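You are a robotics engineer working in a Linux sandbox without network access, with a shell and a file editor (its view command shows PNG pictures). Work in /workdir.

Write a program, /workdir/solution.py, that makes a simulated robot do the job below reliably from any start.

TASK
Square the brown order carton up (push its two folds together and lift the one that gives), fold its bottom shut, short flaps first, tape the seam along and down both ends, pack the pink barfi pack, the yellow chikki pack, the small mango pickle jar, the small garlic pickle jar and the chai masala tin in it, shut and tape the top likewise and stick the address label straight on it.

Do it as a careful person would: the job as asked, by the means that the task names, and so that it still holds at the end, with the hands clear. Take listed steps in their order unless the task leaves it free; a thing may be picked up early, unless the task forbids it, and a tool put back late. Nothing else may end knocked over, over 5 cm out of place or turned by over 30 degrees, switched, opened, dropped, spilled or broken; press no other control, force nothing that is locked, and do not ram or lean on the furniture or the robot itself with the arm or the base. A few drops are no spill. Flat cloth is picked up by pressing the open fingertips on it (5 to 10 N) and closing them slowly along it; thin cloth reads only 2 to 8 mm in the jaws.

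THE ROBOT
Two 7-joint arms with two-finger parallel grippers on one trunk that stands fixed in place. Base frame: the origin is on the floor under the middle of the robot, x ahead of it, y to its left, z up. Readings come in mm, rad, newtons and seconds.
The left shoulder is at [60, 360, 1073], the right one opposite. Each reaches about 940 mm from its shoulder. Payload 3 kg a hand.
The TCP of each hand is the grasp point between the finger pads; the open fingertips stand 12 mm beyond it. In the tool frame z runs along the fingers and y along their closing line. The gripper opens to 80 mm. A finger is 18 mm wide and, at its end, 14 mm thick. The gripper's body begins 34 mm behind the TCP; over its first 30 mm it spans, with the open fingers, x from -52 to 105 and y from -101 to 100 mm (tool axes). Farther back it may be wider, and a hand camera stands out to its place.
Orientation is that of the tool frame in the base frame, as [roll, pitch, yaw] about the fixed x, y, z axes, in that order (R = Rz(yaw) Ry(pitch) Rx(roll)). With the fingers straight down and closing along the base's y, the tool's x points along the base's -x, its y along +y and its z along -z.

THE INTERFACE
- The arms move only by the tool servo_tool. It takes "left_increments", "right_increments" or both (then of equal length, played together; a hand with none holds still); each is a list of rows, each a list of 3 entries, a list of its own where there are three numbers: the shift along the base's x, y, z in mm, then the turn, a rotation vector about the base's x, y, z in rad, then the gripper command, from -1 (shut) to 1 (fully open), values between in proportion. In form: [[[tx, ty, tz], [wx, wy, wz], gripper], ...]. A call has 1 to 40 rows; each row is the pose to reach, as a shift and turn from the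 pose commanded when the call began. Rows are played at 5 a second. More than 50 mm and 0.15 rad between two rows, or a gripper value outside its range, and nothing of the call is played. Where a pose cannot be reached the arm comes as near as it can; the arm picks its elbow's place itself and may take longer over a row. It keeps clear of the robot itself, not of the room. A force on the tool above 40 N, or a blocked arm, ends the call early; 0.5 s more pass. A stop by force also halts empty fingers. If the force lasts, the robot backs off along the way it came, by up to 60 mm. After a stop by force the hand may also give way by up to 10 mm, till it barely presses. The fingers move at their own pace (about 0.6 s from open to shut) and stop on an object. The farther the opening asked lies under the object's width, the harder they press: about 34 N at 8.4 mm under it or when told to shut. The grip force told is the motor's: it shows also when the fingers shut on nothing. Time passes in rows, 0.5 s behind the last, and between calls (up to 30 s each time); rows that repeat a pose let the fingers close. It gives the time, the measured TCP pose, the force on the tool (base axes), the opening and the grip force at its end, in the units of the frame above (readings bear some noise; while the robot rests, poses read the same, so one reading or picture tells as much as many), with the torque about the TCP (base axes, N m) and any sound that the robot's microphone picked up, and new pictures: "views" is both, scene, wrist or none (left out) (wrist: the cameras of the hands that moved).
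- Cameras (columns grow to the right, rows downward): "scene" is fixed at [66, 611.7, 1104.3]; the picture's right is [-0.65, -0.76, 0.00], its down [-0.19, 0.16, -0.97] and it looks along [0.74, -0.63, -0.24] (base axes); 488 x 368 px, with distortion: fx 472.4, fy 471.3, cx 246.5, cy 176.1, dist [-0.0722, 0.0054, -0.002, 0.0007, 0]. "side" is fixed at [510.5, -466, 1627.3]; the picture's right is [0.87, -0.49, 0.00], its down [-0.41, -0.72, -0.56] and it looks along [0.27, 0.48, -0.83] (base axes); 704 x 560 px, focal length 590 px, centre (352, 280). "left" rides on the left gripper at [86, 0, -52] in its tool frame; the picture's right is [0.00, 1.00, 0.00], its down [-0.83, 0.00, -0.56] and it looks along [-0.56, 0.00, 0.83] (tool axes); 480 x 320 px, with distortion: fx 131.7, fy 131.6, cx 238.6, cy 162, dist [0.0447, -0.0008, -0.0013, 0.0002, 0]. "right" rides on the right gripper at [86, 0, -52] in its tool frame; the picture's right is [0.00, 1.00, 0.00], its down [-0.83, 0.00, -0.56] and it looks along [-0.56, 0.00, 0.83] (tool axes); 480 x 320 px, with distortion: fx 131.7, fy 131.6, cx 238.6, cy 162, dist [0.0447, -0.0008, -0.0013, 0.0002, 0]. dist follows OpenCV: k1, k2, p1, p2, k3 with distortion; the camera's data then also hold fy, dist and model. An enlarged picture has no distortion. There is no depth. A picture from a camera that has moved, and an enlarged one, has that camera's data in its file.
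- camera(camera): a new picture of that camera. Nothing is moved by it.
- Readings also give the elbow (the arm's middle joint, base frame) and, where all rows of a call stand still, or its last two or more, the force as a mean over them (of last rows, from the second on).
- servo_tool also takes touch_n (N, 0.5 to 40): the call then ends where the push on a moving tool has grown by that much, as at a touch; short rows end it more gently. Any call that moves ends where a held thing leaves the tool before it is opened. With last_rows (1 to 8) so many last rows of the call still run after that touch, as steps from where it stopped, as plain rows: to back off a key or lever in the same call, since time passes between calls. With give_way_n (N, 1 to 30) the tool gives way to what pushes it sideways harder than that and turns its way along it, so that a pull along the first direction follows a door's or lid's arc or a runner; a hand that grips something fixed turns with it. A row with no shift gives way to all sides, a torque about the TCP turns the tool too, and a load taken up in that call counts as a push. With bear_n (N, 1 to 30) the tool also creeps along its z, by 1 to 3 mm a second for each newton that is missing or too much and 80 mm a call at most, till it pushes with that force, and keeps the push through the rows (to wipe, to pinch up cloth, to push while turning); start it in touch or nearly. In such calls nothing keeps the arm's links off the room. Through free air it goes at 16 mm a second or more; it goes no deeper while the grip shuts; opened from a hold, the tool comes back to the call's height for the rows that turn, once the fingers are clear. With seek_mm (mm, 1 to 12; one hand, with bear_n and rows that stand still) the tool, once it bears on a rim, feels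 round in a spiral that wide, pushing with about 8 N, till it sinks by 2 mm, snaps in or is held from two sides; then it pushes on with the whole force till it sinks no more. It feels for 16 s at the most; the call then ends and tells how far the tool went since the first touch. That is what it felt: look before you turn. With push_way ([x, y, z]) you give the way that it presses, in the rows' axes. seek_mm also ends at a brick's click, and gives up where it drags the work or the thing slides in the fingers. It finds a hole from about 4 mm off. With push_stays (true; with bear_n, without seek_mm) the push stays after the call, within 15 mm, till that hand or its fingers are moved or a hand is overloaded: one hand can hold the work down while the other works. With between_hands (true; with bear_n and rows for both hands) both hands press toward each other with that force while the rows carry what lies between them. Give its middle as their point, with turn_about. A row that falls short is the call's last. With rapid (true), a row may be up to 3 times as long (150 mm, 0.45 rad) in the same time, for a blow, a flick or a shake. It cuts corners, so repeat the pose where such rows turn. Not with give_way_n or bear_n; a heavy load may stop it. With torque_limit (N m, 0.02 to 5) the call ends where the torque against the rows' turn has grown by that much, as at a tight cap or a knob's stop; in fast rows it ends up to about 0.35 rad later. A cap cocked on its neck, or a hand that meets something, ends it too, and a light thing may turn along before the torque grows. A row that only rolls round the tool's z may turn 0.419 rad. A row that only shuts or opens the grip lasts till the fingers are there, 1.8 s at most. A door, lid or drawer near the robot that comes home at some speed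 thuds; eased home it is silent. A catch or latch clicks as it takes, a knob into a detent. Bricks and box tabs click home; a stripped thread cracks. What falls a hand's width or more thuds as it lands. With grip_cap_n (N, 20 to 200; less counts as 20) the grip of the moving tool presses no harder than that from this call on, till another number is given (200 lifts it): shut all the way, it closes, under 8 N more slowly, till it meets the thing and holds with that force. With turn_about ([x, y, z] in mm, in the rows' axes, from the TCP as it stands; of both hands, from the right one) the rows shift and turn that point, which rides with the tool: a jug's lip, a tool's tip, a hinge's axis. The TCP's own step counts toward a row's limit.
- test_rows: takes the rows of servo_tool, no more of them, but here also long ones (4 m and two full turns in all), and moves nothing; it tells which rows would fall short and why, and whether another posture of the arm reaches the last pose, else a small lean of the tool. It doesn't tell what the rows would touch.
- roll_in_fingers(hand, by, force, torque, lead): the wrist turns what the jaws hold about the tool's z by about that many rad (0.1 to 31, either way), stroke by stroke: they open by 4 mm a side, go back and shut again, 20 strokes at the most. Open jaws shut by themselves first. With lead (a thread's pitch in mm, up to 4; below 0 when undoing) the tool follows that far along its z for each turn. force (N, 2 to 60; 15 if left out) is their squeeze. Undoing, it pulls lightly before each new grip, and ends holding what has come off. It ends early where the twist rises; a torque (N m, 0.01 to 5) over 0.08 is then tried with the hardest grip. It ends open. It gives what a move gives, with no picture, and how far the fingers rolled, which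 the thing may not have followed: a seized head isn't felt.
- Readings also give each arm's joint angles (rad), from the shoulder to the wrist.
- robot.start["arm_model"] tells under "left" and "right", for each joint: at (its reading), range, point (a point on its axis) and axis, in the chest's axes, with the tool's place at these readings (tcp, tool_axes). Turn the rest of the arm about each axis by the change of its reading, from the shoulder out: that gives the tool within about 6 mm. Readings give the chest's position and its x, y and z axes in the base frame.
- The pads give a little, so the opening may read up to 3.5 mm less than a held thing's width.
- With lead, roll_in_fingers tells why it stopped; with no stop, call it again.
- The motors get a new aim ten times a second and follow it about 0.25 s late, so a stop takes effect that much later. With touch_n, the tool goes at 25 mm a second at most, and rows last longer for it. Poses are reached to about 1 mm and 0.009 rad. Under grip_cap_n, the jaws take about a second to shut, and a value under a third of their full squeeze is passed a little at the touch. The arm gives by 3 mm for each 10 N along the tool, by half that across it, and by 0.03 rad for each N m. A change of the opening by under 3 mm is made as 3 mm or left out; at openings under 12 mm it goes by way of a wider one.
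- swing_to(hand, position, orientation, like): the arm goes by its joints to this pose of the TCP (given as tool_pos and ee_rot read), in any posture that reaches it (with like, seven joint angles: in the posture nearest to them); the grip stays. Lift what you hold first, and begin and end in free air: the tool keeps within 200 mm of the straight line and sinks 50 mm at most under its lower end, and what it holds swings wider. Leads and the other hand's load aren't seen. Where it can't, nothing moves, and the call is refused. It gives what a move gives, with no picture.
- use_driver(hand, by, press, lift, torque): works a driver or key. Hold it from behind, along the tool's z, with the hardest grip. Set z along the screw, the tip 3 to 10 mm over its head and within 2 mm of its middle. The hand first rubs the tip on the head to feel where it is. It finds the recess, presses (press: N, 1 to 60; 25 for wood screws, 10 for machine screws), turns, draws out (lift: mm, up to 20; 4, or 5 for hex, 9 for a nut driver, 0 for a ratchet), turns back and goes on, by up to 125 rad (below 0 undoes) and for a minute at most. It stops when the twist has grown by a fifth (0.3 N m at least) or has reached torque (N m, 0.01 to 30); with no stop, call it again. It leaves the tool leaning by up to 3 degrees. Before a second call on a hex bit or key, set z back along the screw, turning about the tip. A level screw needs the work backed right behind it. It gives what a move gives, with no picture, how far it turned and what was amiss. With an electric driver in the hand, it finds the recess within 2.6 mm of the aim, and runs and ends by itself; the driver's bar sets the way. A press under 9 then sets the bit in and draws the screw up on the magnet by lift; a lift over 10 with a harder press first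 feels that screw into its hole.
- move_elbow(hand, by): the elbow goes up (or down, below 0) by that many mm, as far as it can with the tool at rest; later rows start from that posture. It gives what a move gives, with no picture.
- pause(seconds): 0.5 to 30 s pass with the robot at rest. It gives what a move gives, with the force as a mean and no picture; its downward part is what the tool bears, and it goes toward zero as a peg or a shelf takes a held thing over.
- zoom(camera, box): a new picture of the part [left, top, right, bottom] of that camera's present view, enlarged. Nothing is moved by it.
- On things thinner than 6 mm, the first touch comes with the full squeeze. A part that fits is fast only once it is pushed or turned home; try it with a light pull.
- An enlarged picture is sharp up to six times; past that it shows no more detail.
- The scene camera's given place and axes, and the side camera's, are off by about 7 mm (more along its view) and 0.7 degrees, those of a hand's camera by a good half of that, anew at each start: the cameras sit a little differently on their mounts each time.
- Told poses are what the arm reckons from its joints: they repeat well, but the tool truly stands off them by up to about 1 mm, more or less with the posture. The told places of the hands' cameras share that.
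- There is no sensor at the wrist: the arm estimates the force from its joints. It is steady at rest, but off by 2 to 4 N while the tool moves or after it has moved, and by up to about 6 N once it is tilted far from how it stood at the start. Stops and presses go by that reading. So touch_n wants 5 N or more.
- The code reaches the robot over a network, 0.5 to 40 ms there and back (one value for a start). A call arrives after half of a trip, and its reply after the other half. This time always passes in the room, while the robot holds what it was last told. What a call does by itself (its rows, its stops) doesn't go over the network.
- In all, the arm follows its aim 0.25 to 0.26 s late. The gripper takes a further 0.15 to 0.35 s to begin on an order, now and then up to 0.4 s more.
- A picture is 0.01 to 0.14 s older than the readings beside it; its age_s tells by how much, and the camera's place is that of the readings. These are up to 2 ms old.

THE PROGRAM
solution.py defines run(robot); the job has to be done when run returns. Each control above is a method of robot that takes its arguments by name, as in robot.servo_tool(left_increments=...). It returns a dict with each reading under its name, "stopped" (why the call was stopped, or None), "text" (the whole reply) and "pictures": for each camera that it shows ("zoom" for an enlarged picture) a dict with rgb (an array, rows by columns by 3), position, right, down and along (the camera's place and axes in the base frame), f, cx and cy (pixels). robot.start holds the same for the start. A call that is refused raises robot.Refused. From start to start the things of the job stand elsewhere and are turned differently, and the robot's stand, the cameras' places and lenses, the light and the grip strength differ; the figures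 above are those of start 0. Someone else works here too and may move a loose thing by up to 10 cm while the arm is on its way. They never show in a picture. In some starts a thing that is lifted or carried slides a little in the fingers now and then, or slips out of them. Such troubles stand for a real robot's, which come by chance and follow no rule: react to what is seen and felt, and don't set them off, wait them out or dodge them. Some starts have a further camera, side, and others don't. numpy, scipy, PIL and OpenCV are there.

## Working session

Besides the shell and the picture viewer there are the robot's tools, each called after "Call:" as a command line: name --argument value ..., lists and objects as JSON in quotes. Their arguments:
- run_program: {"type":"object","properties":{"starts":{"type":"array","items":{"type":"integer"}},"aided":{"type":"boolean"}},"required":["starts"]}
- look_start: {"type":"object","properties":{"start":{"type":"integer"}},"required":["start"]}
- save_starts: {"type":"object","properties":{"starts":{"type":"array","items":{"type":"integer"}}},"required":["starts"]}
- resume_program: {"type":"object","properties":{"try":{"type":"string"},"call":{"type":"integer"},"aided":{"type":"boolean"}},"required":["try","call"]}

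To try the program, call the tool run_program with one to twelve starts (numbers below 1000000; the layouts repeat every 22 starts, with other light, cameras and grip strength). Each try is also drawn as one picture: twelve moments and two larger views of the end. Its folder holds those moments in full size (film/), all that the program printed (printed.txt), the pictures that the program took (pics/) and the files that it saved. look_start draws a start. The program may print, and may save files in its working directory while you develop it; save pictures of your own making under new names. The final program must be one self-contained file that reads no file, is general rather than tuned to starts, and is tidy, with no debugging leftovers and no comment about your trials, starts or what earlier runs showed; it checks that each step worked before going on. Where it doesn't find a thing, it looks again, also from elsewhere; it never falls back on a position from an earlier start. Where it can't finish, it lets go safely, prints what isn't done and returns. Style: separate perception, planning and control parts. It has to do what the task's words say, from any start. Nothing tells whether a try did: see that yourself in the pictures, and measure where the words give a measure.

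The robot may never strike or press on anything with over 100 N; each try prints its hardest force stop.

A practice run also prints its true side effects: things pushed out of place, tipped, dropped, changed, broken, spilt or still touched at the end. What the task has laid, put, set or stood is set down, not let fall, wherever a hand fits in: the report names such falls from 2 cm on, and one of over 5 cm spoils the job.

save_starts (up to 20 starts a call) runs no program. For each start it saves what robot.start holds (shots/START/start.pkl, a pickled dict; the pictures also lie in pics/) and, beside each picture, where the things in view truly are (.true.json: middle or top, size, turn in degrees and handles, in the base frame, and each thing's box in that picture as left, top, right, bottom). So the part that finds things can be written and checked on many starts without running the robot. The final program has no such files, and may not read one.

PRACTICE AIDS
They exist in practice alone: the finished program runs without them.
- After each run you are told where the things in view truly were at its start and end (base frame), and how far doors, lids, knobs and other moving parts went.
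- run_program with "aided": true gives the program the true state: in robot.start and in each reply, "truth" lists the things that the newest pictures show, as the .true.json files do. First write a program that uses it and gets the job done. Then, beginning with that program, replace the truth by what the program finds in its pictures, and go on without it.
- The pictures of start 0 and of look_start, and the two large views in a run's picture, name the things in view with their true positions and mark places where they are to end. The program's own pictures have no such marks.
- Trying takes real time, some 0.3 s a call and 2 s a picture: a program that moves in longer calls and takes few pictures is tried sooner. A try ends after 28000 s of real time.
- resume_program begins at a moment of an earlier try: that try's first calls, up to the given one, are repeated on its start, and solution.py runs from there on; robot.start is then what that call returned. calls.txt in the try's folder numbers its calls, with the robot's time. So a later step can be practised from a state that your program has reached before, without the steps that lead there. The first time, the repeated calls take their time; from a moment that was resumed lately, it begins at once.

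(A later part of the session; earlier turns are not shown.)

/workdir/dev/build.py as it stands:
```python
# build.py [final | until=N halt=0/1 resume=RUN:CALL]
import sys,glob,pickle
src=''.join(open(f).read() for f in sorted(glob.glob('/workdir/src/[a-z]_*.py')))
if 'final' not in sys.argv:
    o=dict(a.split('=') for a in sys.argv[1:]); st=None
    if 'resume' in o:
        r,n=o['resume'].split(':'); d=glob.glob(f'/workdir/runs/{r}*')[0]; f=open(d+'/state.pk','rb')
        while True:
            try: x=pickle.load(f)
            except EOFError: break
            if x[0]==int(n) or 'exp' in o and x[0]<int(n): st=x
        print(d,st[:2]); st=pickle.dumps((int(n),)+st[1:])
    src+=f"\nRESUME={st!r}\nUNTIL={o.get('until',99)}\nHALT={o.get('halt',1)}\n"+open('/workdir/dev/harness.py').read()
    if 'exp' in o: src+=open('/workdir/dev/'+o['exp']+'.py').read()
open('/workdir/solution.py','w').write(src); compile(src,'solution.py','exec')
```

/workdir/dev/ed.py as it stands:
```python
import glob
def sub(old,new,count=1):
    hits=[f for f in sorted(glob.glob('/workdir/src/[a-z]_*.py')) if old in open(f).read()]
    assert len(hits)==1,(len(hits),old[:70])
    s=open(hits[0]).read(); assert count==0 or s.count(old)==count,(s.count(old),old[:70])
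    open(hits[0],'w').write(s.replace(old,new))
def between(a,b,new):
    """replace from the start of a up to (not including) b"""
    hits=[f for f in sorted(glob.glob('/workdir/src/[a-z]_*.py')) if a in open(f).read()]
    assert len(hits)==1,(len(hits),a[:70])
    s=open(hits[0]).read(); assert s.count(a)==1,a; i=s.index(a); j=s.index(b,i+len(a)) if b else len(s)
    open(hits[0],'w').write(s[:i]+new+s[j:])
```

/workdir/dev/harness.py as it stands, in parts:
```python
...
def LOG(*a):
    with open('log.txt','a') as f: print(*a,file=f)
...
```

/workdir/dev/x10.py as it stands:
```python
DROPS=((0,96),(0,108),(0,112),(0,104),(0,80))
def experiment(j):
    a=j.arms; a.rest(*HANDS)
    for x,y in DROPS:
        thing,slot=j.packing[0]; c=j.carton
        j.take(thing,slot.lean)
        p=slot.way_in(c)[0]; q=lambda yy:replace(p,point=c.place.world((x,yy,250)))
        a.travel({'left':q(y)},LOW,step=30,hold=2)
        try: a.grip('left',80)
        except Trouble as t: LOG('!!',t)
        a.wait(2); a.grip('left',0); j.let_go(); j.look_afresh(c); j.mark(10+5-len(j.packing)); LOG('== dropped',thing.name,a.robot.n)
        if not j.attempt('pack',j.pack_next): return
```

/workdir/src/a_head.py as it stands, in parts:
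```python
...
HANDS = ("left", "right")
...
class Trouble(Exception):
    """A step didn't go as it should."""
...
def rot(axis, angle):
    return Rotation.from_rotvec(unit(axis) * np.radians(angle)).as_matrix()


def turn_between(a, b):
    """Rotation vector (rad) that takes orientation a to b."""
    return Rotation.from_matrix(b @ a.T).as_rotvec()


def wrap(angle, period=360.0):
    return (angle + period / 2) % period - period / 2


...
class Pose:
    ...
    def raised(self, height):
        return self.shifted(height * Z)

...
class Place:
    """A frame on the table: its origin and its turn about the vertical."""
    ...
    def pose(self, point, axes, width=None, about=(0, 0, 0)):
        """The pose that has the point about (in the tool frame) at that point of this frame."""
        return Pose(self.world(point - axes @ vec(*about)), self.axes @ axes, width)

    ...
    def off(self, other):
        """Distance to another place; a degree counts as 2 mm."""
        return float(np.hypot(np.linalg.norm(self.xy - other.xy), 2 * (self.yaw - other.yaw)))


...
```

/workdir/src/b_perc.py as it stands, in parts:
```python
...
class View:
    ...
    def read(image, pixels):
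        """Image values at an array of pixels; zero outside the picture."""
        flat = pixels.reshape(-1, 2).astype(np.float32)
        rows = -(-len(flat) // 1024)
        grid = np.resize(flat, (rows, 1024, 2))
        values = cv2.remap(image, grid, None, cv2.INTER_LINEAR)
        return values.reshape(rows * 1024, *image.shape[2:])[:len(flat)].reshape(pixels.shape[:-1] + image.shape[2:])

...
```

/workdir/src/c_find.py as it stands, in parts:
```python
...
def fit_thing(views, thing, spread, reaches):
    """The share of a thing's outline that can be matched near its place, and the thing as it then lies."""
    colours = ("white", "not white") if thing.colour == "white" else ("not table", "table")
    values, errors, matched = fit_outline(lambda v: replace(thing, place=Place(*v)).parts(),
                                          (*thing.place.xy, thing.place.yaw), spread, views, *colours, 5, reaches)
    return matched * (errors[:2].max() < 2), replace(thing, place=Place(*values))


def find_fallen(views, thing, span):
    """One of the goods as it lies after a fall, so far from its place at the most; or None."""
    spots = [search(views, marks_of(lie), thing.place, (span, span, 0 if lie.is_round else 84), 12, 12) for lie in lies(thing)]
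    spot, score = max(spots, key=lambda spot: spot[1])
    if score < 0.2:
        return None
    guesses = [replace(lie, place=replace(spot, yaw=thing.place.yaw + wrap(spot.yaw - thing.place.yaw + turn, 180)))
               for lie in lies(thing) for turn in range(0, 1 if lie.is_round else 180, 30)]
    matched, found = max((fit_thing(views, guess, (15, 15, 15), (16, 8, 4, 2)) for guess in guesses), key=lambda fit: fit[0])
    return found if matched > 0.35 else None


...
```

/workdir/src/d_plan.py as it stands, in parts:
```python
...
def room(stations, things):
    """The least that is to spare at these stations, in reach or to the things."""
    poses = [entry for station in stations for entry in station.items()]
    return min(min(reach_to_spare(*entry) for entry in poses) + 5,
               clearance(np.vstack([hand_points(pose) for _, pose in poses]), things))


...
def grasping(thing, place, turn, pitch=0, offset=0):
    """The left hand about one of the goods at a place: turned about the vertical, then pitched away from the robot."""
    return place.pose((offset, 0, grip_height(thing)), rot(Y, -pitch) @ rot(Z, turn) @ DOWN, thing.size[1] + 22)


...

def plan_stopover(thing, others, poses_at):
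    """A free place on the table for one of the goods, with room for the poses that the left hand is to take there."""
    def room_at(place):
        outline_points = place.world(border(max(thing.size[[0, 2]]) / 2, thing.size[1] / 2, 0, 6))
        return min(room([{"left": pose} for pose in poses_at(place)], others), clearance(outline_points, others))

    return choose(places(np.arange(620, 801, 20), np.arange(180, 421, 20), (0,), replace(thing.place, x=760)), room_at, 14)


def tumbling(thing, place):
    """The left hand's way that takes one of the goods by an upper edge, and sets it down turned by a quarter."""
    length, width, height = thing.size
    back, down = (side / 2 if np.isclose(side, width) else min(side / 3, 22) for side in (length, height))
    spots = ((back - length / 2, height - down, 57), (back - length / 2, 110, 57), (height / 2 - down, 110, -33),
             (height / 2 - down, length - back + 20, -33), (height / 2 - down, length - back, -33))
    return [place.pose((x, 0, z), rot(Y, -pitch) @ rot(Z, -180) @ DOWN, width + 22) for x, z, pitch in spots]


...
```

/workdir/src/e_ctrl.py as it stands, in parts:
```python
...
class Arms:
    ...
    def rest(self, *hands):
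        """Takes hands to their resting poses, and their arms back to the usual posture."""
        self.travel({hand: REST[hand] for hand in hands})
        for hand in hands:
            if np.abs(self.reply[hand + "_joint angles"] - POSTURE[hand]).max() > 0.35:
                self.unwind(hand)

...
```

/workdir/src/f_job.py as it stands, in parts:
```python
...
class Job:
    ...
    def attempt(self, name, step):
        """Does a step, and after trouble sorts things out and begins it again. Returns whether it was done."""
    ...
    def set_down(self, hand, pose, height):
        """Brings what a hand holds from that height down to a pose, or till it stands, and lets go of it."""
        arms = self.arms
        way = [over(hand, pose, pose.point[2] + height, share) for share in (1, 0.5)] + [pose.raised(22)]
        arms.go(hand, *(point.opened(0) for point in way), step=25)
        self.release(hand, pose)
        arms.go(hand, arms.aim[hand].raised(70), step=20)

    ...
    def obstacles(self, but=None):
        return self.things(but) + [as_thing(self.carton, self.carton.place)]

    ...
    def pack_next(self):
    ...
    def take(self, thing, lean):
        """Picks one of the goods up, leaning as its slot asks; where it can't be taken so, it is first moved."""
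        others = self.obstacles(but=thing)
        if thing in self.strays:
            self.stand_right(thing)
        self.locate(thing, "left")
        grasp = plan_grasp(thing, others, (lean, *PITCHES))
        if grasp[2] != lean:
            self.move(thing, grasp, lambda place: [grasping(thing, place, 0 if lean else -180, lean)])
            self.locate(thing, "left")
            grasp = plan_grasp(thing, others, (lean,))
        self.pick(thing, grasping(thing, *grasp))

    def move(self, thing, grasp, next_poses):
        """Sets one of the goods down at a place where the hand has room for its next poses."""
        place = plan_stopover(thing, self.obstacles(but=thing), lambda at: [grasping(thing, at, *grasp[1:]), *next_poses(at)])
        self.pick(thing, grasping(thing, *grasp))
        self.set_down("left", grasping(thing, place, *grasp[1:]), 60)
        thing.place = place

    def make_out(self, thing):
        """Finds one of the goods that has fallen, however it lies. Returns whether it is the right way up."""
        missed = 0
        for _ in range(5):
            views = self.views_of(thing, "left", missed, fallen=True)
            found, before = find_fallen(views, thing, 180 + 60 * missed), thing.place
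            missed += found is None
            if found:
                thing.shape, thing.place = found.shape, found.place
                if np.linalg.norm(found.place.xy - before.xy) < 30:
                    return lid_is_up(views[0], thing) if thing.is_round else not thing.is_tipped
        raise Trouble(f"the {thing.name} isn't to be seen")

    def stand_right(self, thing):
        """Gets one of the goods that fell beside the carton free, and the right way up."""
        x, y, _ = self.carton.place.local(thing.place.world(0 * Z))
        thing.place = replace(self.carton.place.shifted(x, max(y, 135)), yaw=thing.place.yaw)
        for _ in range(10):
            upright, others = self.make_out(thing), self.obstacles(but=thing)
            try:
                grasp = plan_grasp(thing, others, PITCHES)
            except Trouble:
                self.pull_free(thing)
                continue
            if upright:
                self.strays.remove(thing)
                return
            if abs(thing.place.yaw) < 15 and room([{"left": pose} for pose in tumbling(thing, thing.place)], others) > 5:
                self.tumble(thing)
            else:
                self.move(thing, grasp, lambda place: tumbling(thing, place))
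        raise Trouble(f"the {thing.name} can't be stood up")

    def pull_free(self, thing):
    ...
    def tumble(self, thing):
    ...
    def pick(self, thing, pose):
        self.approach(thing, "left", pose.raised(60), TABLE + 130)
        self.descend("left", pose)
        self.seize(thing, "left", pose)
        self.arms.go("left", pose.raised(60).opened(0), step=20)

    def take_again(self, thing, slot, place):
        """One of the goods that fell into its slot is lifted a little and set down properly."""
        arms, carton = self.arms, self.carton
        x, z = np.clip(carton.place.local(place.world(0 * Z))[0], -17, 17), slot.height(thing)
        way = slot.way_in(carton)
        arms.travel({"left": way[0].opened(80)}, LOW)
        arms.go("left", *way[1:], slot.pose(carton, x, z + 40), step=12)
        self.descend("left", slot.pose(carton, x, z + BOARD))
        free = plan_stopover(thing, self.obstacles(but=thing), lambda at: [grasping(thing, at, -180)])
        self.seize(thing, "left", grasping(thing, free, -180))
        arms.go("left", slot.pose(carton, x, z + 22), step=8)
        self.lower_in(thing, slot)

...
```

```bash
cd /workdir/dev; grep -B4 "passed its limit" ../runs/098*/log.txt | sed 's/  */ /g' | cut -c1-170; python3 - <<'E'
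from ed import *
between('''            if abs(thing.place.yaw) < 15 and room''','''        raise Trouble(f"the {thing.name} can't be stood''','''            self.move(thing, grasp, lambda place: tumbling(thing, place))
            self.tumble(thing)
''')
sub('''        self.pick(thing, grasping(thing, *grasp))
        self.set_down("left", grasping(thing, place, *grasp[1:]), 60)
        thing.place = place
''','''        if place.off(thing.place) > 10:
            self.pick(thing, grasping(thing, *grasp))
            self.set_down("left", grasping(thing, place, *grasp[1:]), 60)
            thing.place = place
''')
sub('''        for _ in range(10):
            upright''','''        for _ in range(7):
            upright''')
sub('''    guesses = [replace(lie, place=replace(spot, yaw=thing.place.yaw + wrap(spot.yaw - thing.place.yaw + turn, 180)))
               for lie in lies(thing) for turn in range(0, 1 if lie.is_round else 180, 30)]
    matched, found = max((fit_thing(views, guess, (15, 15, 15), (16, 8, 4, 2)) for guess in guesses), key=lambda fit: fit[0])
''','''    guesses = [replace(lie, place=replace(spot, yaw=turn)) for lie in lies(thing)
               for turn in ((0,) if lie.is_round else range(-90, 90, 30))]
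    matched, found = max((fit_thing(views, guess, (15, 15, 15), (16, 8, 4, 2)) for guess in guesses), key=lambda fit: fit[0])
''')
sub('''    return matched * (errors[:2].max() < 2), replace(thing, place=Place(*values))
''','''    place = Place(*values[:2], thing.place.yaw if thing.is_round else values[2])
    return matched * (errors[:2].max() < 2), replace(thing, place=place)
''')
between('''    spots = ((back - length / 2, height - down, 57)''','''    return [place.pose((x, 0, z), rot(Y, -pitch)''','''    first, last, high = back - length / 2, height / 2 - down, max(length, height) + 15
    spots = ((first, height - down, 57), (first, high, 57), (last, high, -33), (last, length - back + 20, -33),
             (last, length - back, -33))
''')
sub('np.arange(620, 801, 20), np.arange(180, 421, 20)','np.arange(620, 801, 20), np.arange(180, 461, 20)')
E
python3 - <<'E'
s=open('/workdir/dev/x10.py').read().replace("        if not j.attempt('pack',j.pack_next): return","        try: j.pack_next()\n        except Trouble as t: LOG('!!',t); return")
open('/workdir/dev/x10.py','w').write(s)
E
python3 build.py resume=095_start27:213 exp=x10; cat > ff.sh <<'E'
grep "== \|find_fallen\|find_packed\|!!\|plan_pull\|plan_stop\|tumble\|pull_free\|stopped\|heard" /workdir/runs/$1*/log.txt | sed 's/array//g; s/  */ /g; s/| pics.*//; s/find_fallen .*->/FF/; s/\.0,/,/g' | cut -c1-${2:-150} | head -${3:-70}
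E
```

```text
 plan_stopover -> (700.0,400.0,0.0) 0.3s
#761 t1500 approach>travel l[700.7 403.7 836.4] F[0.5 0.1 0.3] w75.6 
 find_thing chai masala tin [54. 54. 42.](699.8,403.4,-1.8) -> (697.6,404.5,-1.8) | [699.0, 404.0, 761.0]y94.0t180 | pics [762] 0.0s
#763 t1503 pick>descend l[700.8 403.1 776.1] F[2.3 2. 0.1] w75.6 
#764 t1504 seize>grip l[700.6 402.9 776.8] F[ 2.3 1.7 -1.9] w52.7 g43.8 stopped in row 1 (left hand): the force on the tool passed its limit at 40 N (the readings are fro
/workdir/runs/095_start27 (213, 10)
```

Call:
resume_program --try "095_start27" --call 213 --aided true

```text
start 27: the program ran to its end; ended at 640 s after 56 calls; force stops 0; side effects: none; picture: runs/099_start27/film.png
truly, at the start (base frame, mm): brown order carton middle [722.0, 62.0, 742.0], turned -87.0 degrees; pink barfi pack middle [788.0, 357.0, 758.0], turned 7.0 degrees; brown order carton inside top [678.0, 60.0, 828.0], turned -87.0 degrees; yellow chikki pack middle [899.0, 223.0, 755.0], turned -20.0 degrees; small mango pickle jar middle [659.0, 239.0, 761.0], turned -73.0 degrees; small garlic pickle jar middle [633.0, 341.0, 761.0], turned -88.0 degrees; chai masala tin middle [750.0, 252.0, 761.0], turned -93.0 degrees; address label middle [911.0, -274.0, 815.0], turned -82.0 degrees; brown order carton back bottom flap middle [637.0, -113.0, 752.0], turned to 0.0 degrees (shut 90.0, open 0.0); brown order carton right bottom flap middle [642.0, -147.0, 745.0], turned to -0.0 degrees (shut 90.0, open 0.0); brown order carton left bottom flap middle [630.0, 92.0, 749.0], turned to 0.0 degrees (shut 90.0, open 0.0); brown order carton back wall middle [730.0, -108.0, 752.0], turned to 178.0 degrees (shut 90.0, open 0.0); brown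 order carton front bottom flap middle [628.0, 57.0, 742.0], turned to 0.0 degrees (shut 90.0, open 0.0); brown order carton left wall middle [720.0, 97.0, 749.0], turned to 2.0 degrees (shut 90.0, open 0.0); brown order carton back top flap middle [824.0, -103.0, 752.0], turned to 0.0 degrees (shut 90.0, open 0.0); brown order carton left top flap middle [810.0, 101.0, 749.0], turned to 0.0 degrees (shut 90.0, open 0.0)
truly, at the end (base frame, mm): brown order carton middle [623.0, -141.0, 792.0], turned 156.0 degrees; pink barfi pack middle [788.0, 357.0, 758.0], turned 7.0 degrees; yellow chikki pack middle [899.0, 223.0, 755.0], turned -20.0 degrees; small mango pickle jar middle [659.0, 239.0, 761.0], turned -73.0 degrees; small garlic pickle jar middle [633.0, 341.0, 761.0], turned -88.0 degrees; chai masala tin middle [619.0, 460.0, 761.0], turned -81.0 degrees; address label middle [911.0, -274.0, 815.0], turned -82.0 degrees; brown order carton front top flap middle [624.0, -141.0, 886.0], turned to 0.1 degrees (shut 90.0, open 0.0); red tape gun middle [732.0, -469.0, 769.0], turned 9.0 degrees; brown order carton left top flap middle [770.0, -111.0, 882.0], turned to 0.0 degrees (shut 90.0, open 0.0); brown order carton right top flap middle [548.0, -12.0, 882.0], turned to 0.3 degrees (shut 90.0, open 0.0)
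truly, parts that move: brown order carton back bottom flap turns from 90 (shut) to 0 (open) degrees: 0 at the start, 0 to 90.1 on the way, 90.1 at the end; brown order carton right bottom flap turns from 90 (shut) to 0 (open) degrees: -0 at the start, -0 to 89.9 on the way, 89.9 at the end; brown order carton left bottom flap turns from 90 (shut) to 0 (open) degrees: 0 at the start, 0 to 89.9 on the way, 89.9 at the end; brown order carton back wall turns from 90 (shut) to 0 (open) degrees: 178 at the start, 90.3 to 178 on the way, 90.3 at the end; brown order carton front bottom flap turns from 90 (shut) to 0 (open) degrees: 0 at the start, 0 to 90.1 on the way, 90.1 at the end; brown order carton left wall turns from 90 (shut) to 0 (open) degrees: 2 at the start, 2 to 89.7 on the way, 89.7 at the end; brown order carton back top flap turns from 90 (shut) to 0 (open) degrees: 0 at the start, 0 to 1.5 on the way, 1.5 at the end; brown order carton left top flap turns from 90 (shut) to 0 (open) degrees: 0 at the start, 0 to 0 on the way, 0 at the end
```

```bash
cd /workdir/dev; sh ff.sh 099 150 90
```

```text
#225 t557 experiment>grip l[698.2 26.1 990.1] F[ 0.8 1.7 -2.1] w79.8 g0.1 heard: thud
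== dropped chai masala tin 237
 find_packed chai masala tin [54. 54. 42.](698.2,26.1,-0.0) -> None | [716, 98, 761.0]y-21.0t180 
 FF chai masala tin [54. 54. 42.](716.6,97.1,0.0) | [716, 98, 761.0]y-21.0t180 
 FF chai masala tin [54. 54. 42.](717.1,97.8,0.0) | [716, 98, 761.0]y-21.0t180 
 plan_stopover -> (620,460,0.0) 0.3s
#268 t638 tumble>travel l[620.7 459.2 827.8] F[ 1.1 -0.3 0.9] w75.6 
#269 t640 tumble>descend l[620.9 461.2 779.9] F[0.3 0.7 1. ] w75.6 left hand out of reach, approached as far as the arm can: row 11 (row 11: joint 2, 
!! a pose is out of reach
== end #269 t640
```

```bash
cd /workdir/dev; grep "#269" ../runs/099*/log.txt | cut -c100-400; cat > x11.py <<'E'
def experiment(j):
    a=j.arms; a.rest(*HANDS)
    jar=lies(j.goods[0])[1]; pk=lies(j.goods[2])[1]
    for yaw in (0,30,60,90):
      LOG('yaw',yaw)
      for y in (200,280,360,440):
        o=[]
        for x in (620,660,700,740,780,820):
            s=''
            for t in (jar,pk):
                way=tumbling(t,Place(x,y,yaw)); way=[way[0].raised(200),way[0].raised(60)]+way+[way[-1].raised(60)]
                rows=a.rows([{'left':p} for p in way],90,20)
                r=a.robot.r.test_rows(left_increments=[[(w['left'].point-a.aim['left'].point).tolist(),turn_between(a.aim['left'].axes,w['left'].axes).tolist(),1] for w in rows])
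                tx=r['text']; bad='short' in tx and 'row' in tx
                s+=('S' if 'stretched' in tx else 'J' if 'joint' in tx else 'x') if bad else '.'
                if (x,y,yaw) in ((620,440,0),(700,280,0)) and t is jar: LOG(tx[:400])
            o.append(s+f"{room([{'left':p} for p in way[2:-1]],[]):4.0f}")
        LOG(y,' | '.join(o))
E
python3 build.py resume=095_start27:213 exp=x11
```

```text
ed as far as the arm can: row 11 (row 11: joint 2, 5 at its end (1 is at the shoulder); short by 7.0 mm and 0.017 rad)

/workdir/runs/095_start27 (213, 10)
```

Call:
resume_program --try "095_start27" --call 213

```text
start 27: the program ran to its end; ended at 541 s after 194 calls; force stops 0; side effects: none; picture: runs/100_start27/film.png
truly, at the start (base frame, mm): brown order carton middle [722.0, 62.0, 742.0], turned -87.0 degrees; pink barfi pack middle [788.0, 357.0, 758.0], turned 7.0 degrees; brown order carton inside top [678.0, 60.0, 828.0], turned -87.0 degrees; yellow chikki pack middle [899.0, 223.0, 755.0], turned -20.0 degrees; small mango pickle jar middle [659.0, 239.0, 761.0], turned -73.0 degrees; small garlic pickle jar middle [633.0, 341.0, 761.0], turned -88.0 degrees; chai masala tin middle [750.0, 252.0, 761.0], turned -93.0 degrees; address label middle [911.0, -274.0, 815.0], turned -82.0 degrees; brown order carton back bottom flap middle [637.0, -113.0, 752.0], turned to 0.0 degrees (shut 90.0, open 0.0); brown order carton right bottom flap middle [642.0, -147.0, 745.0], turned to -0.0 degrees (shut 90.0, open 0.0); brown order carton left bottom flap middle [630.0, 92.0, 749.0], turned to 0.0 degrees (shut 90.0, open 0.0); brown order carton back wall middle [730.0, -108.0, 752.0], turned to 178.0 degrees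 (shut 90.0, open 0.0); brown order carton front bottom flap middle [628.0, 57.0, 742.0], turned to 0.0 degrees (shut 90.0, open 0.0); brown order carton left wall middle [720.0, 97.0, 749.0], turned to 2.0 degrees (shut 90.0, open 0.0); brown order carton back top flap middle [824.0, -103.0, 752.0], turned to 0.0 degrees (shut 90.0, open 0.0); brown order carton left top flap middle [810.0, 101.0, 749.0], turned to 0.0 degrees (shut 90.0, open 0.0)
truly, at the end (base frame, mm): brown order carton middle [623.0, -141.0, 792.0], turned 156.0 degrees; pink barfi pack middle [788.0, 357.0, 758.0], turned 7.0 degrees; yellow chikki pack middle [899.0, 223.0, 755.0], turned -20.0 degrees; small mango pickle jar middle [659.0, 239.0, 761.0], turned -73.0 degrees; small garlic pickle jar middle [633.0, 341.0, 761.0], turned -88.0 degrees; chai masala tin middle [750.0, 252.0, 761.0], turned -93.0 degrees; address label middle [911.0, -274.0, 815.0], turned -82.0 degrees; brown order carton front top flap middle [624.0, -141.0, 886.0], turned to 0.1 degrees (shut 90.0, open 0.0); brown order carton right top flap middle [548.0, -12.0, 882.0], turned to 0.3 degrees (shut 90.0, open 0.0); brown order carton back top flap middle [694.0, 17.0, 886.0], turned to 1.2 degrees (shut 90.0, open 0.0); red tape gun middle [732.0, -469.0, 769.0], turned 9.0 degrees; brown order carton left top flap middle [770.0, -111.0, 882.0], turned to 0.0 degrees (shut 90.0, open 0.0); brown order carton right wall middle [548.0, -12.0, 792.0], turned to 89.7 degrees (shut 90.0, open 0.0); brown order carton back wall middle [694.0, 18.0, 792.0], turned to 90.3 degrees (shut 90.0, open 0.0)
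truly, parts that move: brown order carton back bottom flap turns from 90 (shut) to 0 (open) degrees: 0 at the start, 0 to 0 on the way, 0 at the end; brown order carton right bottom flap turns from 90 (shut) to 0 (open) degrees: -0 at the start, -0 to 89.9 on the way, 89.9 at the end; brown order carton left bottom flap turns from 90 (shut) to 0 (open) degrees: 0 at the start, 0 to 89.9 on the way, 89.9 at the end; brown order carton back wall turns from 90 (shut) to 0 (open) degrees: 178 at the start, 90.3 to 178 on the way, 90.3 at the end; brown order carton front bottom flap turns from 90 (shut) to 0 (open) degrees: 0 at the start, 0 to 0 on the way, 0 at the end; brown order carton left wall turns from 90 (shut) to 0 (open) degrees: 2 at the start, 2 to 89.7 on the way, 89.7 at the end; brown order carton back top flap turns from 90 (shut) to 0 (open) degrees: 0 at the start, 0 to 1.2 on the way, 1.2 at the end; brown order carton left top flap turns from 90 (shut) to 0 (open) degrees: 0 at the start, 0 to 0 on the way, 0 at the end
```

```bash
cd /workdir/dev; cat ../runs/100*/log.txt | cut -c1-400
```

```text
#214 t536 rest>travel l[ 519.9  300.3 1079.8] F[ 1.1 -0.5 -1.5] w39.9 r[ 520.  -379.9 1080.8] F[-0.3 -0.2  0.8] w39.9 
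#215 t538 rest>unwind l[ 520.1  300.  1079.9] F[ 1.6  1.5 -1.7] w39.9 r[ 519.7 -380.1 1080.1] F[-1.6  0.1 -0.3] w39.9 
yaw 0
200 ..  55 | ..  16 | .S -23 | SS -62 | SS-101 | SS-140
every row is in reach
280 J.  68 | ..  28 | .. -11 | SS -51 | SS -90 | SS-130
360 JJ  72 | J.  32 | J.  -7 | SS -47 | SS -87 | SS-127
left hand would fall short: row 9 (row 9: joint 2, 5 at its end (1 is at the shoulder); short by 30.0 mm and 0.017 rad; another posture of the arm reaches the last pose)
440 J.  68 | J.  28 | .. -11 | SJ -51 | SJ -90 | SS-130
yaw 30
200 ..  89 | ..  49 | ..  10 | .S -29 | SS -69 | SS-109
280 ..  93 | ..  54 | ..  14 | .S -26 | SS -65 | SS-105
360 ..  89 | ..  49 | ..  10 | .S -29 | SS -69 | SS-108
440 ..  75 | ..  37 | ..  -2 | .S -41 | SS -80 | SS-119
yaw 60
200 .. 100 | .. 100 | ..  68 | ..  29 | .. -10 | SS -50
280 .. 100 | .. 100 | ..  68 | ..  28 | .. -11 | SS -51
360 .. 100 | ..  97 | ..  58 | ..  19 | .S -20 | SS -59
440 .. 100 | ..  77 | ..  39 | ..   1 | SS -37 | SS -75
yaw 90
200 .. 100 | ..  85 | ..  51 | ..  16 | SS -19 | SS -54
280 .. 100 | .. 100 | ..  86 | ..  50 | ..  13 | SS -24
360 .. 100 | .. 100 | .. 100 | ..  75 | ..  37 | ..  -1
440 .. 100 | .. 100 | .. 100 | ..  65 | ..  28 | .. -10
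== end #215 t538
```

```bash
cd /workdir/dev; python3 - <<'E'
from ed import *
sub('''((0,) if lie.is_round else range(-90, 90, 30))]''','''((thing.place.yaw,) if lie.is_round else range(-90, 90, 30))]''')
sub('''thing.shape, thing.place = found.shape, found.place
''','''thing.shape, thing.place = found.shape, replace(found.place, yaw=wrap(found.place.yaw, 180))
''')
sub('''def plan_stopover(thing, others, poses_at):''','''def plan_stopover(thing, others, yaw, poses_at):''')
sub('''np.arange(180, 461, 20), (0,), replace(thing.place, x=760)), room_at, 14)''','''np.arange(180, 461, 20), (yaw,), replace(thing.place, x=760)), room_at, 14)''')
sub('''self.move(thing, grasp, lambda place: [grasping''','''self.move(thing, grasp, 0, lambda place: [grasping''')
sub('''self.move(thing, grasp, lambda place: tumbling''','''self.move(thing, grasp, 45, lambda place: tumbling''')
sub('''    def move(self, thing, grasp, next_poses):
        """Sets one of the goods down at a place where the hand has room for its next poses."""
        place = plan_stopover(thing, self.obstacles(but=thing), lambda at: [grasping(thing, at, *grasp[1:]), *next_poses(at)])
''','''    def move(self, thing, grasp, yaw, next_poses):
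        """Sets one of the goods down, turned to a yaw, at a place where the hand has room for its next poses."""
        others = self.obstacles(but=thing)
        place = plan_stopover(thing, others, yaw, lambda at: [grasping(thing, at, *grasp[1:]), *next_poses(at)])
''')
sub('''self.obstacles(but=thing), lambda at: [grasping(thing, at, -180)])''','''self.obstacles(but=thing), 0, lambda at: [grasping(thing, at, -180)])''')
E
python3 build.py resume=095_start27:213 exp=x10
```

```text
/workdir/runs/095_start27 (213, 10)
```

Call:
resume_program --try "095_start27" --call 213 --aided true

```text
start 27: the program ran to its end; ended at 738 s after 99 calls; force stops 0; side effects: order chai is still touched; picture: runs/101_start27/film.png
truly, at the start (base frame, mm): brown order carton middle [722.0, 62.0, 742.0], turned -87.0 degrees; pink barfi pack middle [788.0, 357.0, 758.0], turned 7.0 degrees; brown order carton inside top [678.0, 60.0, 828.0], turned -87.0 degrees; yellow chikki pack middle [899.0, 223.0, 755.0], turned -20.0 degrees; small mango pickle jar middle [659.0, 239.0, 761.0], turned -73.0 degrees; small garlic pickle jar middle [633.0, 341.0, 761.0], turned -88.0 degrees; chai masala tin middle [750.0, 252.0, 761.0], turned -93.0 degrees; address label middle [911.0, -274.0, 815.0], turned -82.0 degrees; brown order carton back bottom flap middle [637.0, -113.0, 752.0], turned to 0.0 degrees (shut 90.0, open 0.0); brown order carton right bottom flap middle [642.0, -147.0, 745.0], turned to -0.0 degrees (shut 90.0, open 0.0); brown order carton left bottom flap middle [630.0, 92.0, 749.0], turned to 0.0 degrees (shut 90.0, open 0.0); brown order carton back wall middle [730.0, -108.0, 752.0], turned to 178.0 degrees (shut 90.0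, open 0.0); brown order carton front bottom flap middle [628.0, 57.0, 742.0], turned to 0.0 degrees (shut 90.0, open 0.0); brown order carton left wall middle [720.0, 97.0, 749.0], turned to 2.0 degrees (shut 90.0, open 0.0); brown order carton back top flap middle [824.0, -103.0, 752.0], turned to 0.0 degrees (shut 90.0, open 0.0); brown order carton left top flap middle [810.0, 101.0, 749.0], turned to 0.0 degrees (shut 90.0, open 0.0)
truly, at the end (base frame, mm): brown order carton middle [623.0, -141.0, 792.0], turned 156.0 degrees; pink barfi pack middle [788.0, 357.0, 758.0], turned 7.0 degrees; yellow chikki pack middle [899.0, 223.0, 755.0], turned -20.0 degrees; small mango pickle jar middle [659.0, 239.0, 761.0], turned -73.0 degrees; small garlic pickle jar middle [633.0, 341.0, 761.0], turned -88.0 degrees; chai masala tin middle [671.0, 455.0, 766.0], turned 137.0 degrees; address label middle [911.0, -274.0, 815.0], turned -82.0 degrees; brown order carton front top flap middle [624.0, -141.0, 886.0], turned to 0.1 degrees (shut 90.0, open 0.0); red tape gun middle [732.0, -469.0, 769.0], turned 9.0 degrees; brown order carton left top flap middle [770.0, -111.0, 882.0], turned to 0.0 degrees (shut 90.0, open 0.0); brown order carton right top flap middle [548.0, -12.0, 882.0], turned to 0.3 degrees (shut 90.0, open 0.0); brown order carton back wall middle [694.0, 18.0, 792.0], turned to 90.3 degrees (shut 90.0, open 0.0); brown order carton back top flap middle [694.0, 17.0, 886.0], turned to 1.5 degrees (shut 90.0, open 0.0)
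truly, parts that move: brown order carton back bottom flap turns from 90 (shut) to 0 (open) degrees: 0 at the start, 0 to 90.1 on the way, 90.1 at the end; brown order carton right bottom flap turns from 90 (shut) to 0 (open) degrees: -0 at the start, -0 to 89.9 on the way, 89.9 at the end; brown order carton left bottom flap turns from 90 (shut) to 0 (open) degrees: 0 at the start, 0 to 89.9 on the way, 89.9 at the end; brown order carton back wall turns from 90 (shut) to 0 (open) degrees: 178 at the start, 90.3 to 178 on the way, 90.3 at the end; brown order carton front bottom flap turns from 90 (shut) to 0 (open) degrees: 0 at the start, 0 to 90.1 on the way, 90.1 at the end; brown order carton left wall turns from 90 (shut) to 0 (open) degrees: 2 at the start, 2 to 89.7 on the way, 89.7 at the end; brown order carton back top flap turns from 90 (shut) to 0 (open) degrees: 0 at the start, 0 to 1.5 on the way, 1.5 at the end; brown order carton left top flap turns from 90 (shut) to 0 (open) degrees: 0 at the start, 0 to 0 on the way, 0 at the end
```

```bash
cd /workdir/dev; sh ff.sh 101 150 120 | grep -v "tumble>\(travel\|desc\)\|stand_right>tumble"
```

```text
#225 t557 experiment>grip l[698.5 26.5 989.6] F[-0.3 2.1 -0.7] w79.8 g0.1 heard: thud
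== dropped chai masala tin 237
 find_packed chai masala tin [54. 54. 42.](698.5,26.5,-0.0) -> None | [717, 67, 761.0]y-21.0t180 
 FF chai masala tin [54. 54. 42.](717.2,66.5,-0.0) | [717, 67, 761.0]y-21.0t180 
 plan_stopover -> (660,460,45.0) 0.3s
#263 t636 tumble>release l[665. 464.3 767. ] F[-0.5 1. -3.1] w52.7 
 FF chai masala tin [42. 54. 54.](666.2,455.8,46.1) | [664, 457, 767.0]y135.0t90 
 plan_stopover -> (660,460,45.0) 0.3s
#280 t673 tumble>release l[665.8 456.4 768.2] F[ 1.2 2.5 -0.7] w52.9 
 FF chai masala tin [54. 54. 42.](667.4,456.7,46.1) | [666, 457, 761.0]y121.0t0 
 plan_stopover -> (660,460,45.0) 0.1s
#297 t709 tumble>release l[672. 461.8 766.3] F[ 0.9 1.9 -1.4] w52.7 
 FF chai masala tin [42. 54. 54.](671.6,454.3,46.7) | [670, 456, 767.0]y136.0t90 
 plan_stopover -> (660,460,45.0) 0.3s
!! the chai masala tin isn't in the hand
== end #312 t738
```

```bash
cd /workdir; wc -l src/*; ls dev; ls runs | tail -12
```

```text
  256 src/a_head.py
  201 src/b_perc.py
  183 src/c_find.py
  451 src/d_plan.py
  147 src/e_ctrl.py
  709 src/f_job.py
 1947 total
base.py
build.py
col.py
data.py
e.py
e1.py
e10.py
e11.py
e12.py
e13.py
e14.py
e15.py
e16.py
e17.py
e18.py
e19.py
e2.py
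e20.py
e21.py
e22.py
e23.py
e24.py
e25.py
e26.py
e27.py
e28.py
e29.py
e3.py
e4.py
e5.py
e6.py
e7.py
e8.py
e9.py
ed.py
ff.sh
final_094.py
g1.py
g2.py
g3.py
harness.py
k1.py
k2.py
kin.py
lay.py
lg.py
lib.py
mk.sh
mont.py
p1.py
plantest.py
pv.py
q1.py
q2.py
q3.py
q4.py
q5.py
r1.py
s1.py
sol_v1.py
sq.py
t1.py
t10.py
t11.py
t12.py
t2.py
t3.py
t4.py
t5.py
t6.py
t7.py
t8.py
t9.py
tr.py
v1.py
v2.py
v3.py
viz.py
x1.py
x10.py
x11.py
x2.py
x3.py
x4.py
x5.py
x6.py
x7.py
x8.py
x9.py
095_start27
095_start28
095_start29
095_start30
095_start31
095_start32
096_start27
097_start27
098_start27
099_start27
100_start27
101_start27
```

```bash
cd /workdir; grep -n "^def \|^class \|^    def " src/*.py | awk -F: '{print $1":"$2":"$3}' | sed 's/src\///' | cut -c1-130
```

```text
a_head.py:30:class Trouble(Exception)
a_head.py:34:def vec(*values)
a_head.py:38:def unit(v)
a_head.py:42:def sind(angle)
a_head.py:46:def cosd(angle)
a_head.py:50:def rot(axis, angle)
a_head.py:54:def turn_between(a, b)
a_head.py:59:def wrap(angle, period=360.0)
a_head.py:63:def frame(z, x)
a_head.py:70:def block(xs, ys, zs)
a_head.py:74:def drum(x, y, radius, zs, sides=24)
a_head.py:80:class Pose
a_head.py:86:    def shifted(self, shift)
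a_head.py:89:    def raised(self, height)
a_head.py:92:    def opened(self, width)
a_head.py:97:class Place
a_head.py:104:    def xy(self)
a_head.py:108:    def axes(self)
a_head.py:111:    def world(self, points)
a_head.py:114:    def local(self, points)
a_head.py:117:    def pose(self, point, axes, width=None, about=(0, 0, 0))
a_head.py:121:    def shifted(self, x=0.0, y=0.0, yaw=0.0)
a_head.py:124:    def toward(self, other, share)
a_head.py:127:    def off(self, other)
a_head.py:138:class Carton
a_head.py:146:    def panels(self)
a_head.py:164:    def with_flap(self, side, angle)
a_head.py:168:    def middle(self)
a_head.py:173:    def rim(self)
a_head.py:178:    def top(self)
a_head.py:182:    def parts(self)
a_head.py:188:class Thing
a_head.py:196:    def size(self)
a_head.py:200:    def is_round(self)
a_head.py:204:    def is_tipped(self)
a_head.py:209:    def is_gun(self)
a_head.py:212:    def parts(self)
a_head.py:216:def cuboid(length, width, height)
a_head.py:220:def pack(name, colour, *size)
a_head.py:224:def jar(name, colour, height)
a_head.py:228:def job_things()
a_head.py:239:def lies(thing)
a_head.py:250:def overturned(gun)
a_head.py:255:def feeder_under(label)
b_perc.py:17:def ramp(value, low, high)
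b_perc.py:21:class Camera
b_perc.py:24:    def __init__(self)
b_perc.py:29:class View
b_perc.py:32:    def __init__(self, picture, camera)
b_perc.py:51:    def position(self)
b_perc.py:55:    def axes(self)
b_perc.py:58:    def project(self, points)
b_perc.py:71:    def holds(self, pixels, margin=2)
b_perc.py:78:    def read(image, pixels)
b_perc.py:86:    def shows(self, colour)
b_perc.py:92:    def _classify(self, colour)
b_perc.py:110:def outline(view, parts, spacing)
b_perc.py:148:def find_edges(view, pixels, normals, inside, outside, reach)
b_perc.py:169:def fit_outline(build, start, spread, views, inside, outside="table", spacing=9, reaches=(14, 7, 3, 2))
c_find.py:3:def evidence(views, colour, points)
c_find.py:13:def search(views, marks, around, spans, step, turn)
c_find.py:27:def border(half_x, half_y, height, count=4)
c_find.py:33:def marks_of(thing)
c_find.py:51:def find_thing(views, thing, around, spans)
c_find.py:61:def fit_thing(views, thing, spread, reaches)
c_find.py:70:def find_fallen(views, thing, span)
c_find.py:82:def lid_is_up(view, jar)
c_find.py:90:def find_packed(view, thing, carton)
c_find.py:105:def find_label(views, label, carton)
c_find.py:111:def carton_marks(carton)
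c_find.py:119:def calibrate(views, cameras)
c_find.py:124:    def build(values)
c_find.py:135:def cover(views, carton)
c_find.py:148:def swing_flaps(views, carton)
c_find.py:158:def find_carton(views, expected)
c_find.py:165:    def build(values)
c_find.py:168:    def refine(start, reaches)
c_find.py:179:def find_carton_among(views, guesses)
d_plan.py:27:def hand_points(pose)
d_plan.py:34:def footprint(carton, place)
d_plan.py:39:def as_thing(carton, place)
d_plan.py:46:def clearance(points, things)
d_plan.py:62:def reach_to_spare(hand, pose)
d_plan.py:69:def within_reach(hand, pose, spare=20)
d_plan.py:76:def over(hand, pose, height, share=1)
d_plan.py:82:def room(stations, things)
d_plan.py:89:def choose(options, room_of, enough=10)
d_plan.py:103:def places(xs, ys, yaws, near)
d_plan.py:108:def looking(target, heading, back, height)
d_plan.py:115:def survey_stations(higher)
d_plan.py:124:def carton_views(carton)
d_plan.py:133:def thing_views(hand, thing, others, missed=0, fallen=False)
d_plan.py:144:def folds_pushed(base, angle, gap=0)
d_plan.py:146:    def ease(angles, values)
d_plan.py:164:def wall_pushed(base, angle, below)
d_plan.py:171:def upper_wall_led(base, angle, gap=0)
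d_plan.py:178:def base_of(carton)
d_plan.py:182:def clamp(carton, target, grip, share, gap=0, lift=0)
d_plan.py:195:def turn_room(carton, target, grip, things)
d_plan.py:204:def plan_standing(carton, things)
d_plan.py:210:def drag_way(start, target)
d_plan.py:215:def plan_squaring(carton, things, may_drag)
d_plan.py:217:    def room_at(place)
d_plan.py:224:    def room_slid(place, slide)
d_plan.py:229:    def slides(place)
d_plan.py:232:    def room_in_all(place)
d_plan.py:243:def flap_edge(angle, half, slip)
d_plan.py:250:def on_short_flap(carton, side, angle)
d_plan.py:257:def on_long_flap(carton, side, angle)
d_plan.py:264:def pinching(carton, place)
d_plan.py:269:def taping(carton, x, z, angle)
d_plan.py:274:def tape_ends(carton)
d_plan.py:281:def plan_work_place(upright, things)
d_plan.py:283:    def room_at(place)
d_plan.py:298:def grip_height(thing)
d_plan.py:302:def grasping(thing, place, turn, pitch=0, offset=0)
d_plan.py:307:def plan_grasp(thing, others, pitches)
d_plan.py:317:    def room_for(option)
d_plan.py:324:def plan_stopover(thing, others, yaw, poses_at)
d_plan.py:326:    def room_at(place)
d_plan.py:333:def tumbling(thing, place)
d_plan.py:343:def plan_pull(thing, others)
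d_plan.py:345:    def way(heading)
d_plan.py:349:    def room_for(heading)
d_plan.py:358:class Slot
d_plan.py:365:    def y(self)
d_plan.py:368:    def pose(self, carton, x, z, width=None, roll=0, inward=0)
d_plan.py:372:    def height(self, thing)
d_plan.py:376:    def takes(self, carton, place)
d_plan.py:381:    def way_in(self, carton)
d_plan.py:387:def plan_packing(goods)
d_plan.py:395:def gun_grasp(place, along=SNUG, pitch=0, width=52)
d_plan.py:400:def plan_gun_rest(gun, near, others)
d_plan.py:402:    def room_at(place)
d_plan.py:409:def plan_gun_shift(gun, target, others)
d_plan.py:419:def somersault(place)
d_plan.py:424:    def at(angle, pitch)
d_plan.py:432:def label_held(place, point, pitch, width=None)
d_plan.py:437:def label_grasp(label, bend=PEEL, width=0, depth=13)
d_plan.py:443:def plan_labelling(carton, label, things)
d_plan.py:447:    def room_at(place)
e_ctrl.py:8:def lean_and_yaw(hand, axes)
e_ctrl.py:17:def turning(hand, start, end)
e_ctrl.py:22:    def at(share)
e_ctrl.py:31:class Arms
e_ctrl.py:34:    def __init__(self, robot)
e_ctrl.py:41:    def pose(self, hand)
e_ctrl.py:45:    def width(self, hand)
e_ctrl.py:48:    def force(self, hand)
e_ctrl.py:51:    def torque(self, hand)
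e_ctrl.py:54:    def view(self, hand)
e_ctrl.py:57:    def wait(self, seconds)
e_ctrl.py:60:    def rows(self, stations, step, turn)
e_ctrl.py:73:    def play(self, stations, step=40, turn=8, hold=0, **options)
e_ctrl.py:97:    def take_as_aim(self, hands)
e_ctrl.py:101:    def go(self, hand, *poses, **options)
e_ctrl.py:104:    def grip(self, hand, width, **options)
e_ctrl.py:108:    def lift(self, hands, height, step=40)
e_ctrl.py:117:    def travel(self, station, height=CLEAR, **options)
e_ctrl.py:123:    def rest(self, *hands)
e_ctrl.py:130:    def unwind(self, hand)
e_ctrl.py:136:    def bear(self, hand, force, *poses, **options)
e_ctrl.py:144:    def push_at(self, hand, point, normal)
f_job.py:9:class Job
f_job.py:12:    def __init__(self, robot)
f_job.py:23:    def steps(self)
f_job.py:35:    def attempt(self, name, step)
f_job.py:49:    def let_go(self)
f_job.py:79:    def put_back(self, hand)
f_job.py:85:    def set_down(self, hand, pose, height)
f_job.py:93:    def release(self, hand, pose)
f_job.py:99:    def things(self, but=None)
f_job.py:104:    def obstacles(self, but=None)
f_job.py:107:    def survey(self)
f_job.py:124:    def look(self, hands=HANDS, **expected)
f_job.py:136:    def look_afresh(self, before)
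f_job.py:149:    def views_of(self, thing, hand, missed, fallen=False)
f_job.py:156:    def locate(self, thing, hand)
f_job.py:169:    def approach(self, thing, hand, pose, height)
f_job.py:180:    def approach_carton(self, station)
f_job.py:190:    def descend(self, hand, pose)
f_job.py:194:    def seize(self, thing, hand, pose)
f_job.py:201:    def drag(self, target, height)
f_job.py:211:    def square_up(self)
f_job.py:249:    def quarter_turn(self, target, grip, **turned)
f_job.py:271:    def stand_up(self)
f_job.py:277:    def tip_on_end(self)
f_job.py:282:    def tip_upright(self)
f_job.py:287:    def lead_flap(self, hand, pose_at, side, end)
f_job.py:294:    def fold_short_flaps(self)
f_job.py:306:    def swing_round(self)
f_job.py:322:    def fold_long_flaps(self)
f_job.py:340:    def finish_long_flap(self, hand, side)
f_job.py:347:    def hold_down(self, pose)
f_job.py:352:    def tape(self)
f_job.py:374:    def locate_gun(self)
f_job.py:382:    def turn_over(self, gun)
f_job.py:396:    def shift_gun(self, target)
f_job.py:409:    def return_gun(self)
f_job.py:417:    def take_gun(self)
f_job.py:432:    def roll(self, *spots, step=5)
f_job.py:436:    def feel(self, spots, normal, level)
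f_job.py:448:    def tape_far_end(self)
f_job.py:464:    def tape_seam(self)
f_job.py:475:    def release_seam(self)
f_job.py:481:    def tape_near_end(self)
f_job.py:493:    def cut_tape(self, x, low)
f_job.py:503:    def pack_next(self)
f_job.py:518:    def look_inside(self, thing)
f_job.py:523:    def take(self, thing, lean)
f_job.py:536:    def move(self, thing, grasp, yaw, next_poses)
f_job.py:545:    def make_out(self, thing)
f_job.py:558:    def stand_right(self, thing)
f_job.py:576:    def pull_free(self, thing)
f_job.py:585:    def tumble(self, thing)
f_job.py:594:    def pick(self, thing, pose)
f_job.py:600:    def take_again(self, thing, slot, place)
f_job.py:613:    def set_in(self, thing, slot)
f_job.py:621:    def lower_in(self, thing, slot)
f_job.py:630:    def push_to_end(self, thing, slot, z)
f_job.py:643:    def stick_label(self)
f_job.py:655:    def take_label(self)
f_job.py:668:    def label_place(self)
f_job.py:674:    def lay_label(self)
f_job.py:686:    def smooth_label(self)
f_job.py:701:def run(robot)
```

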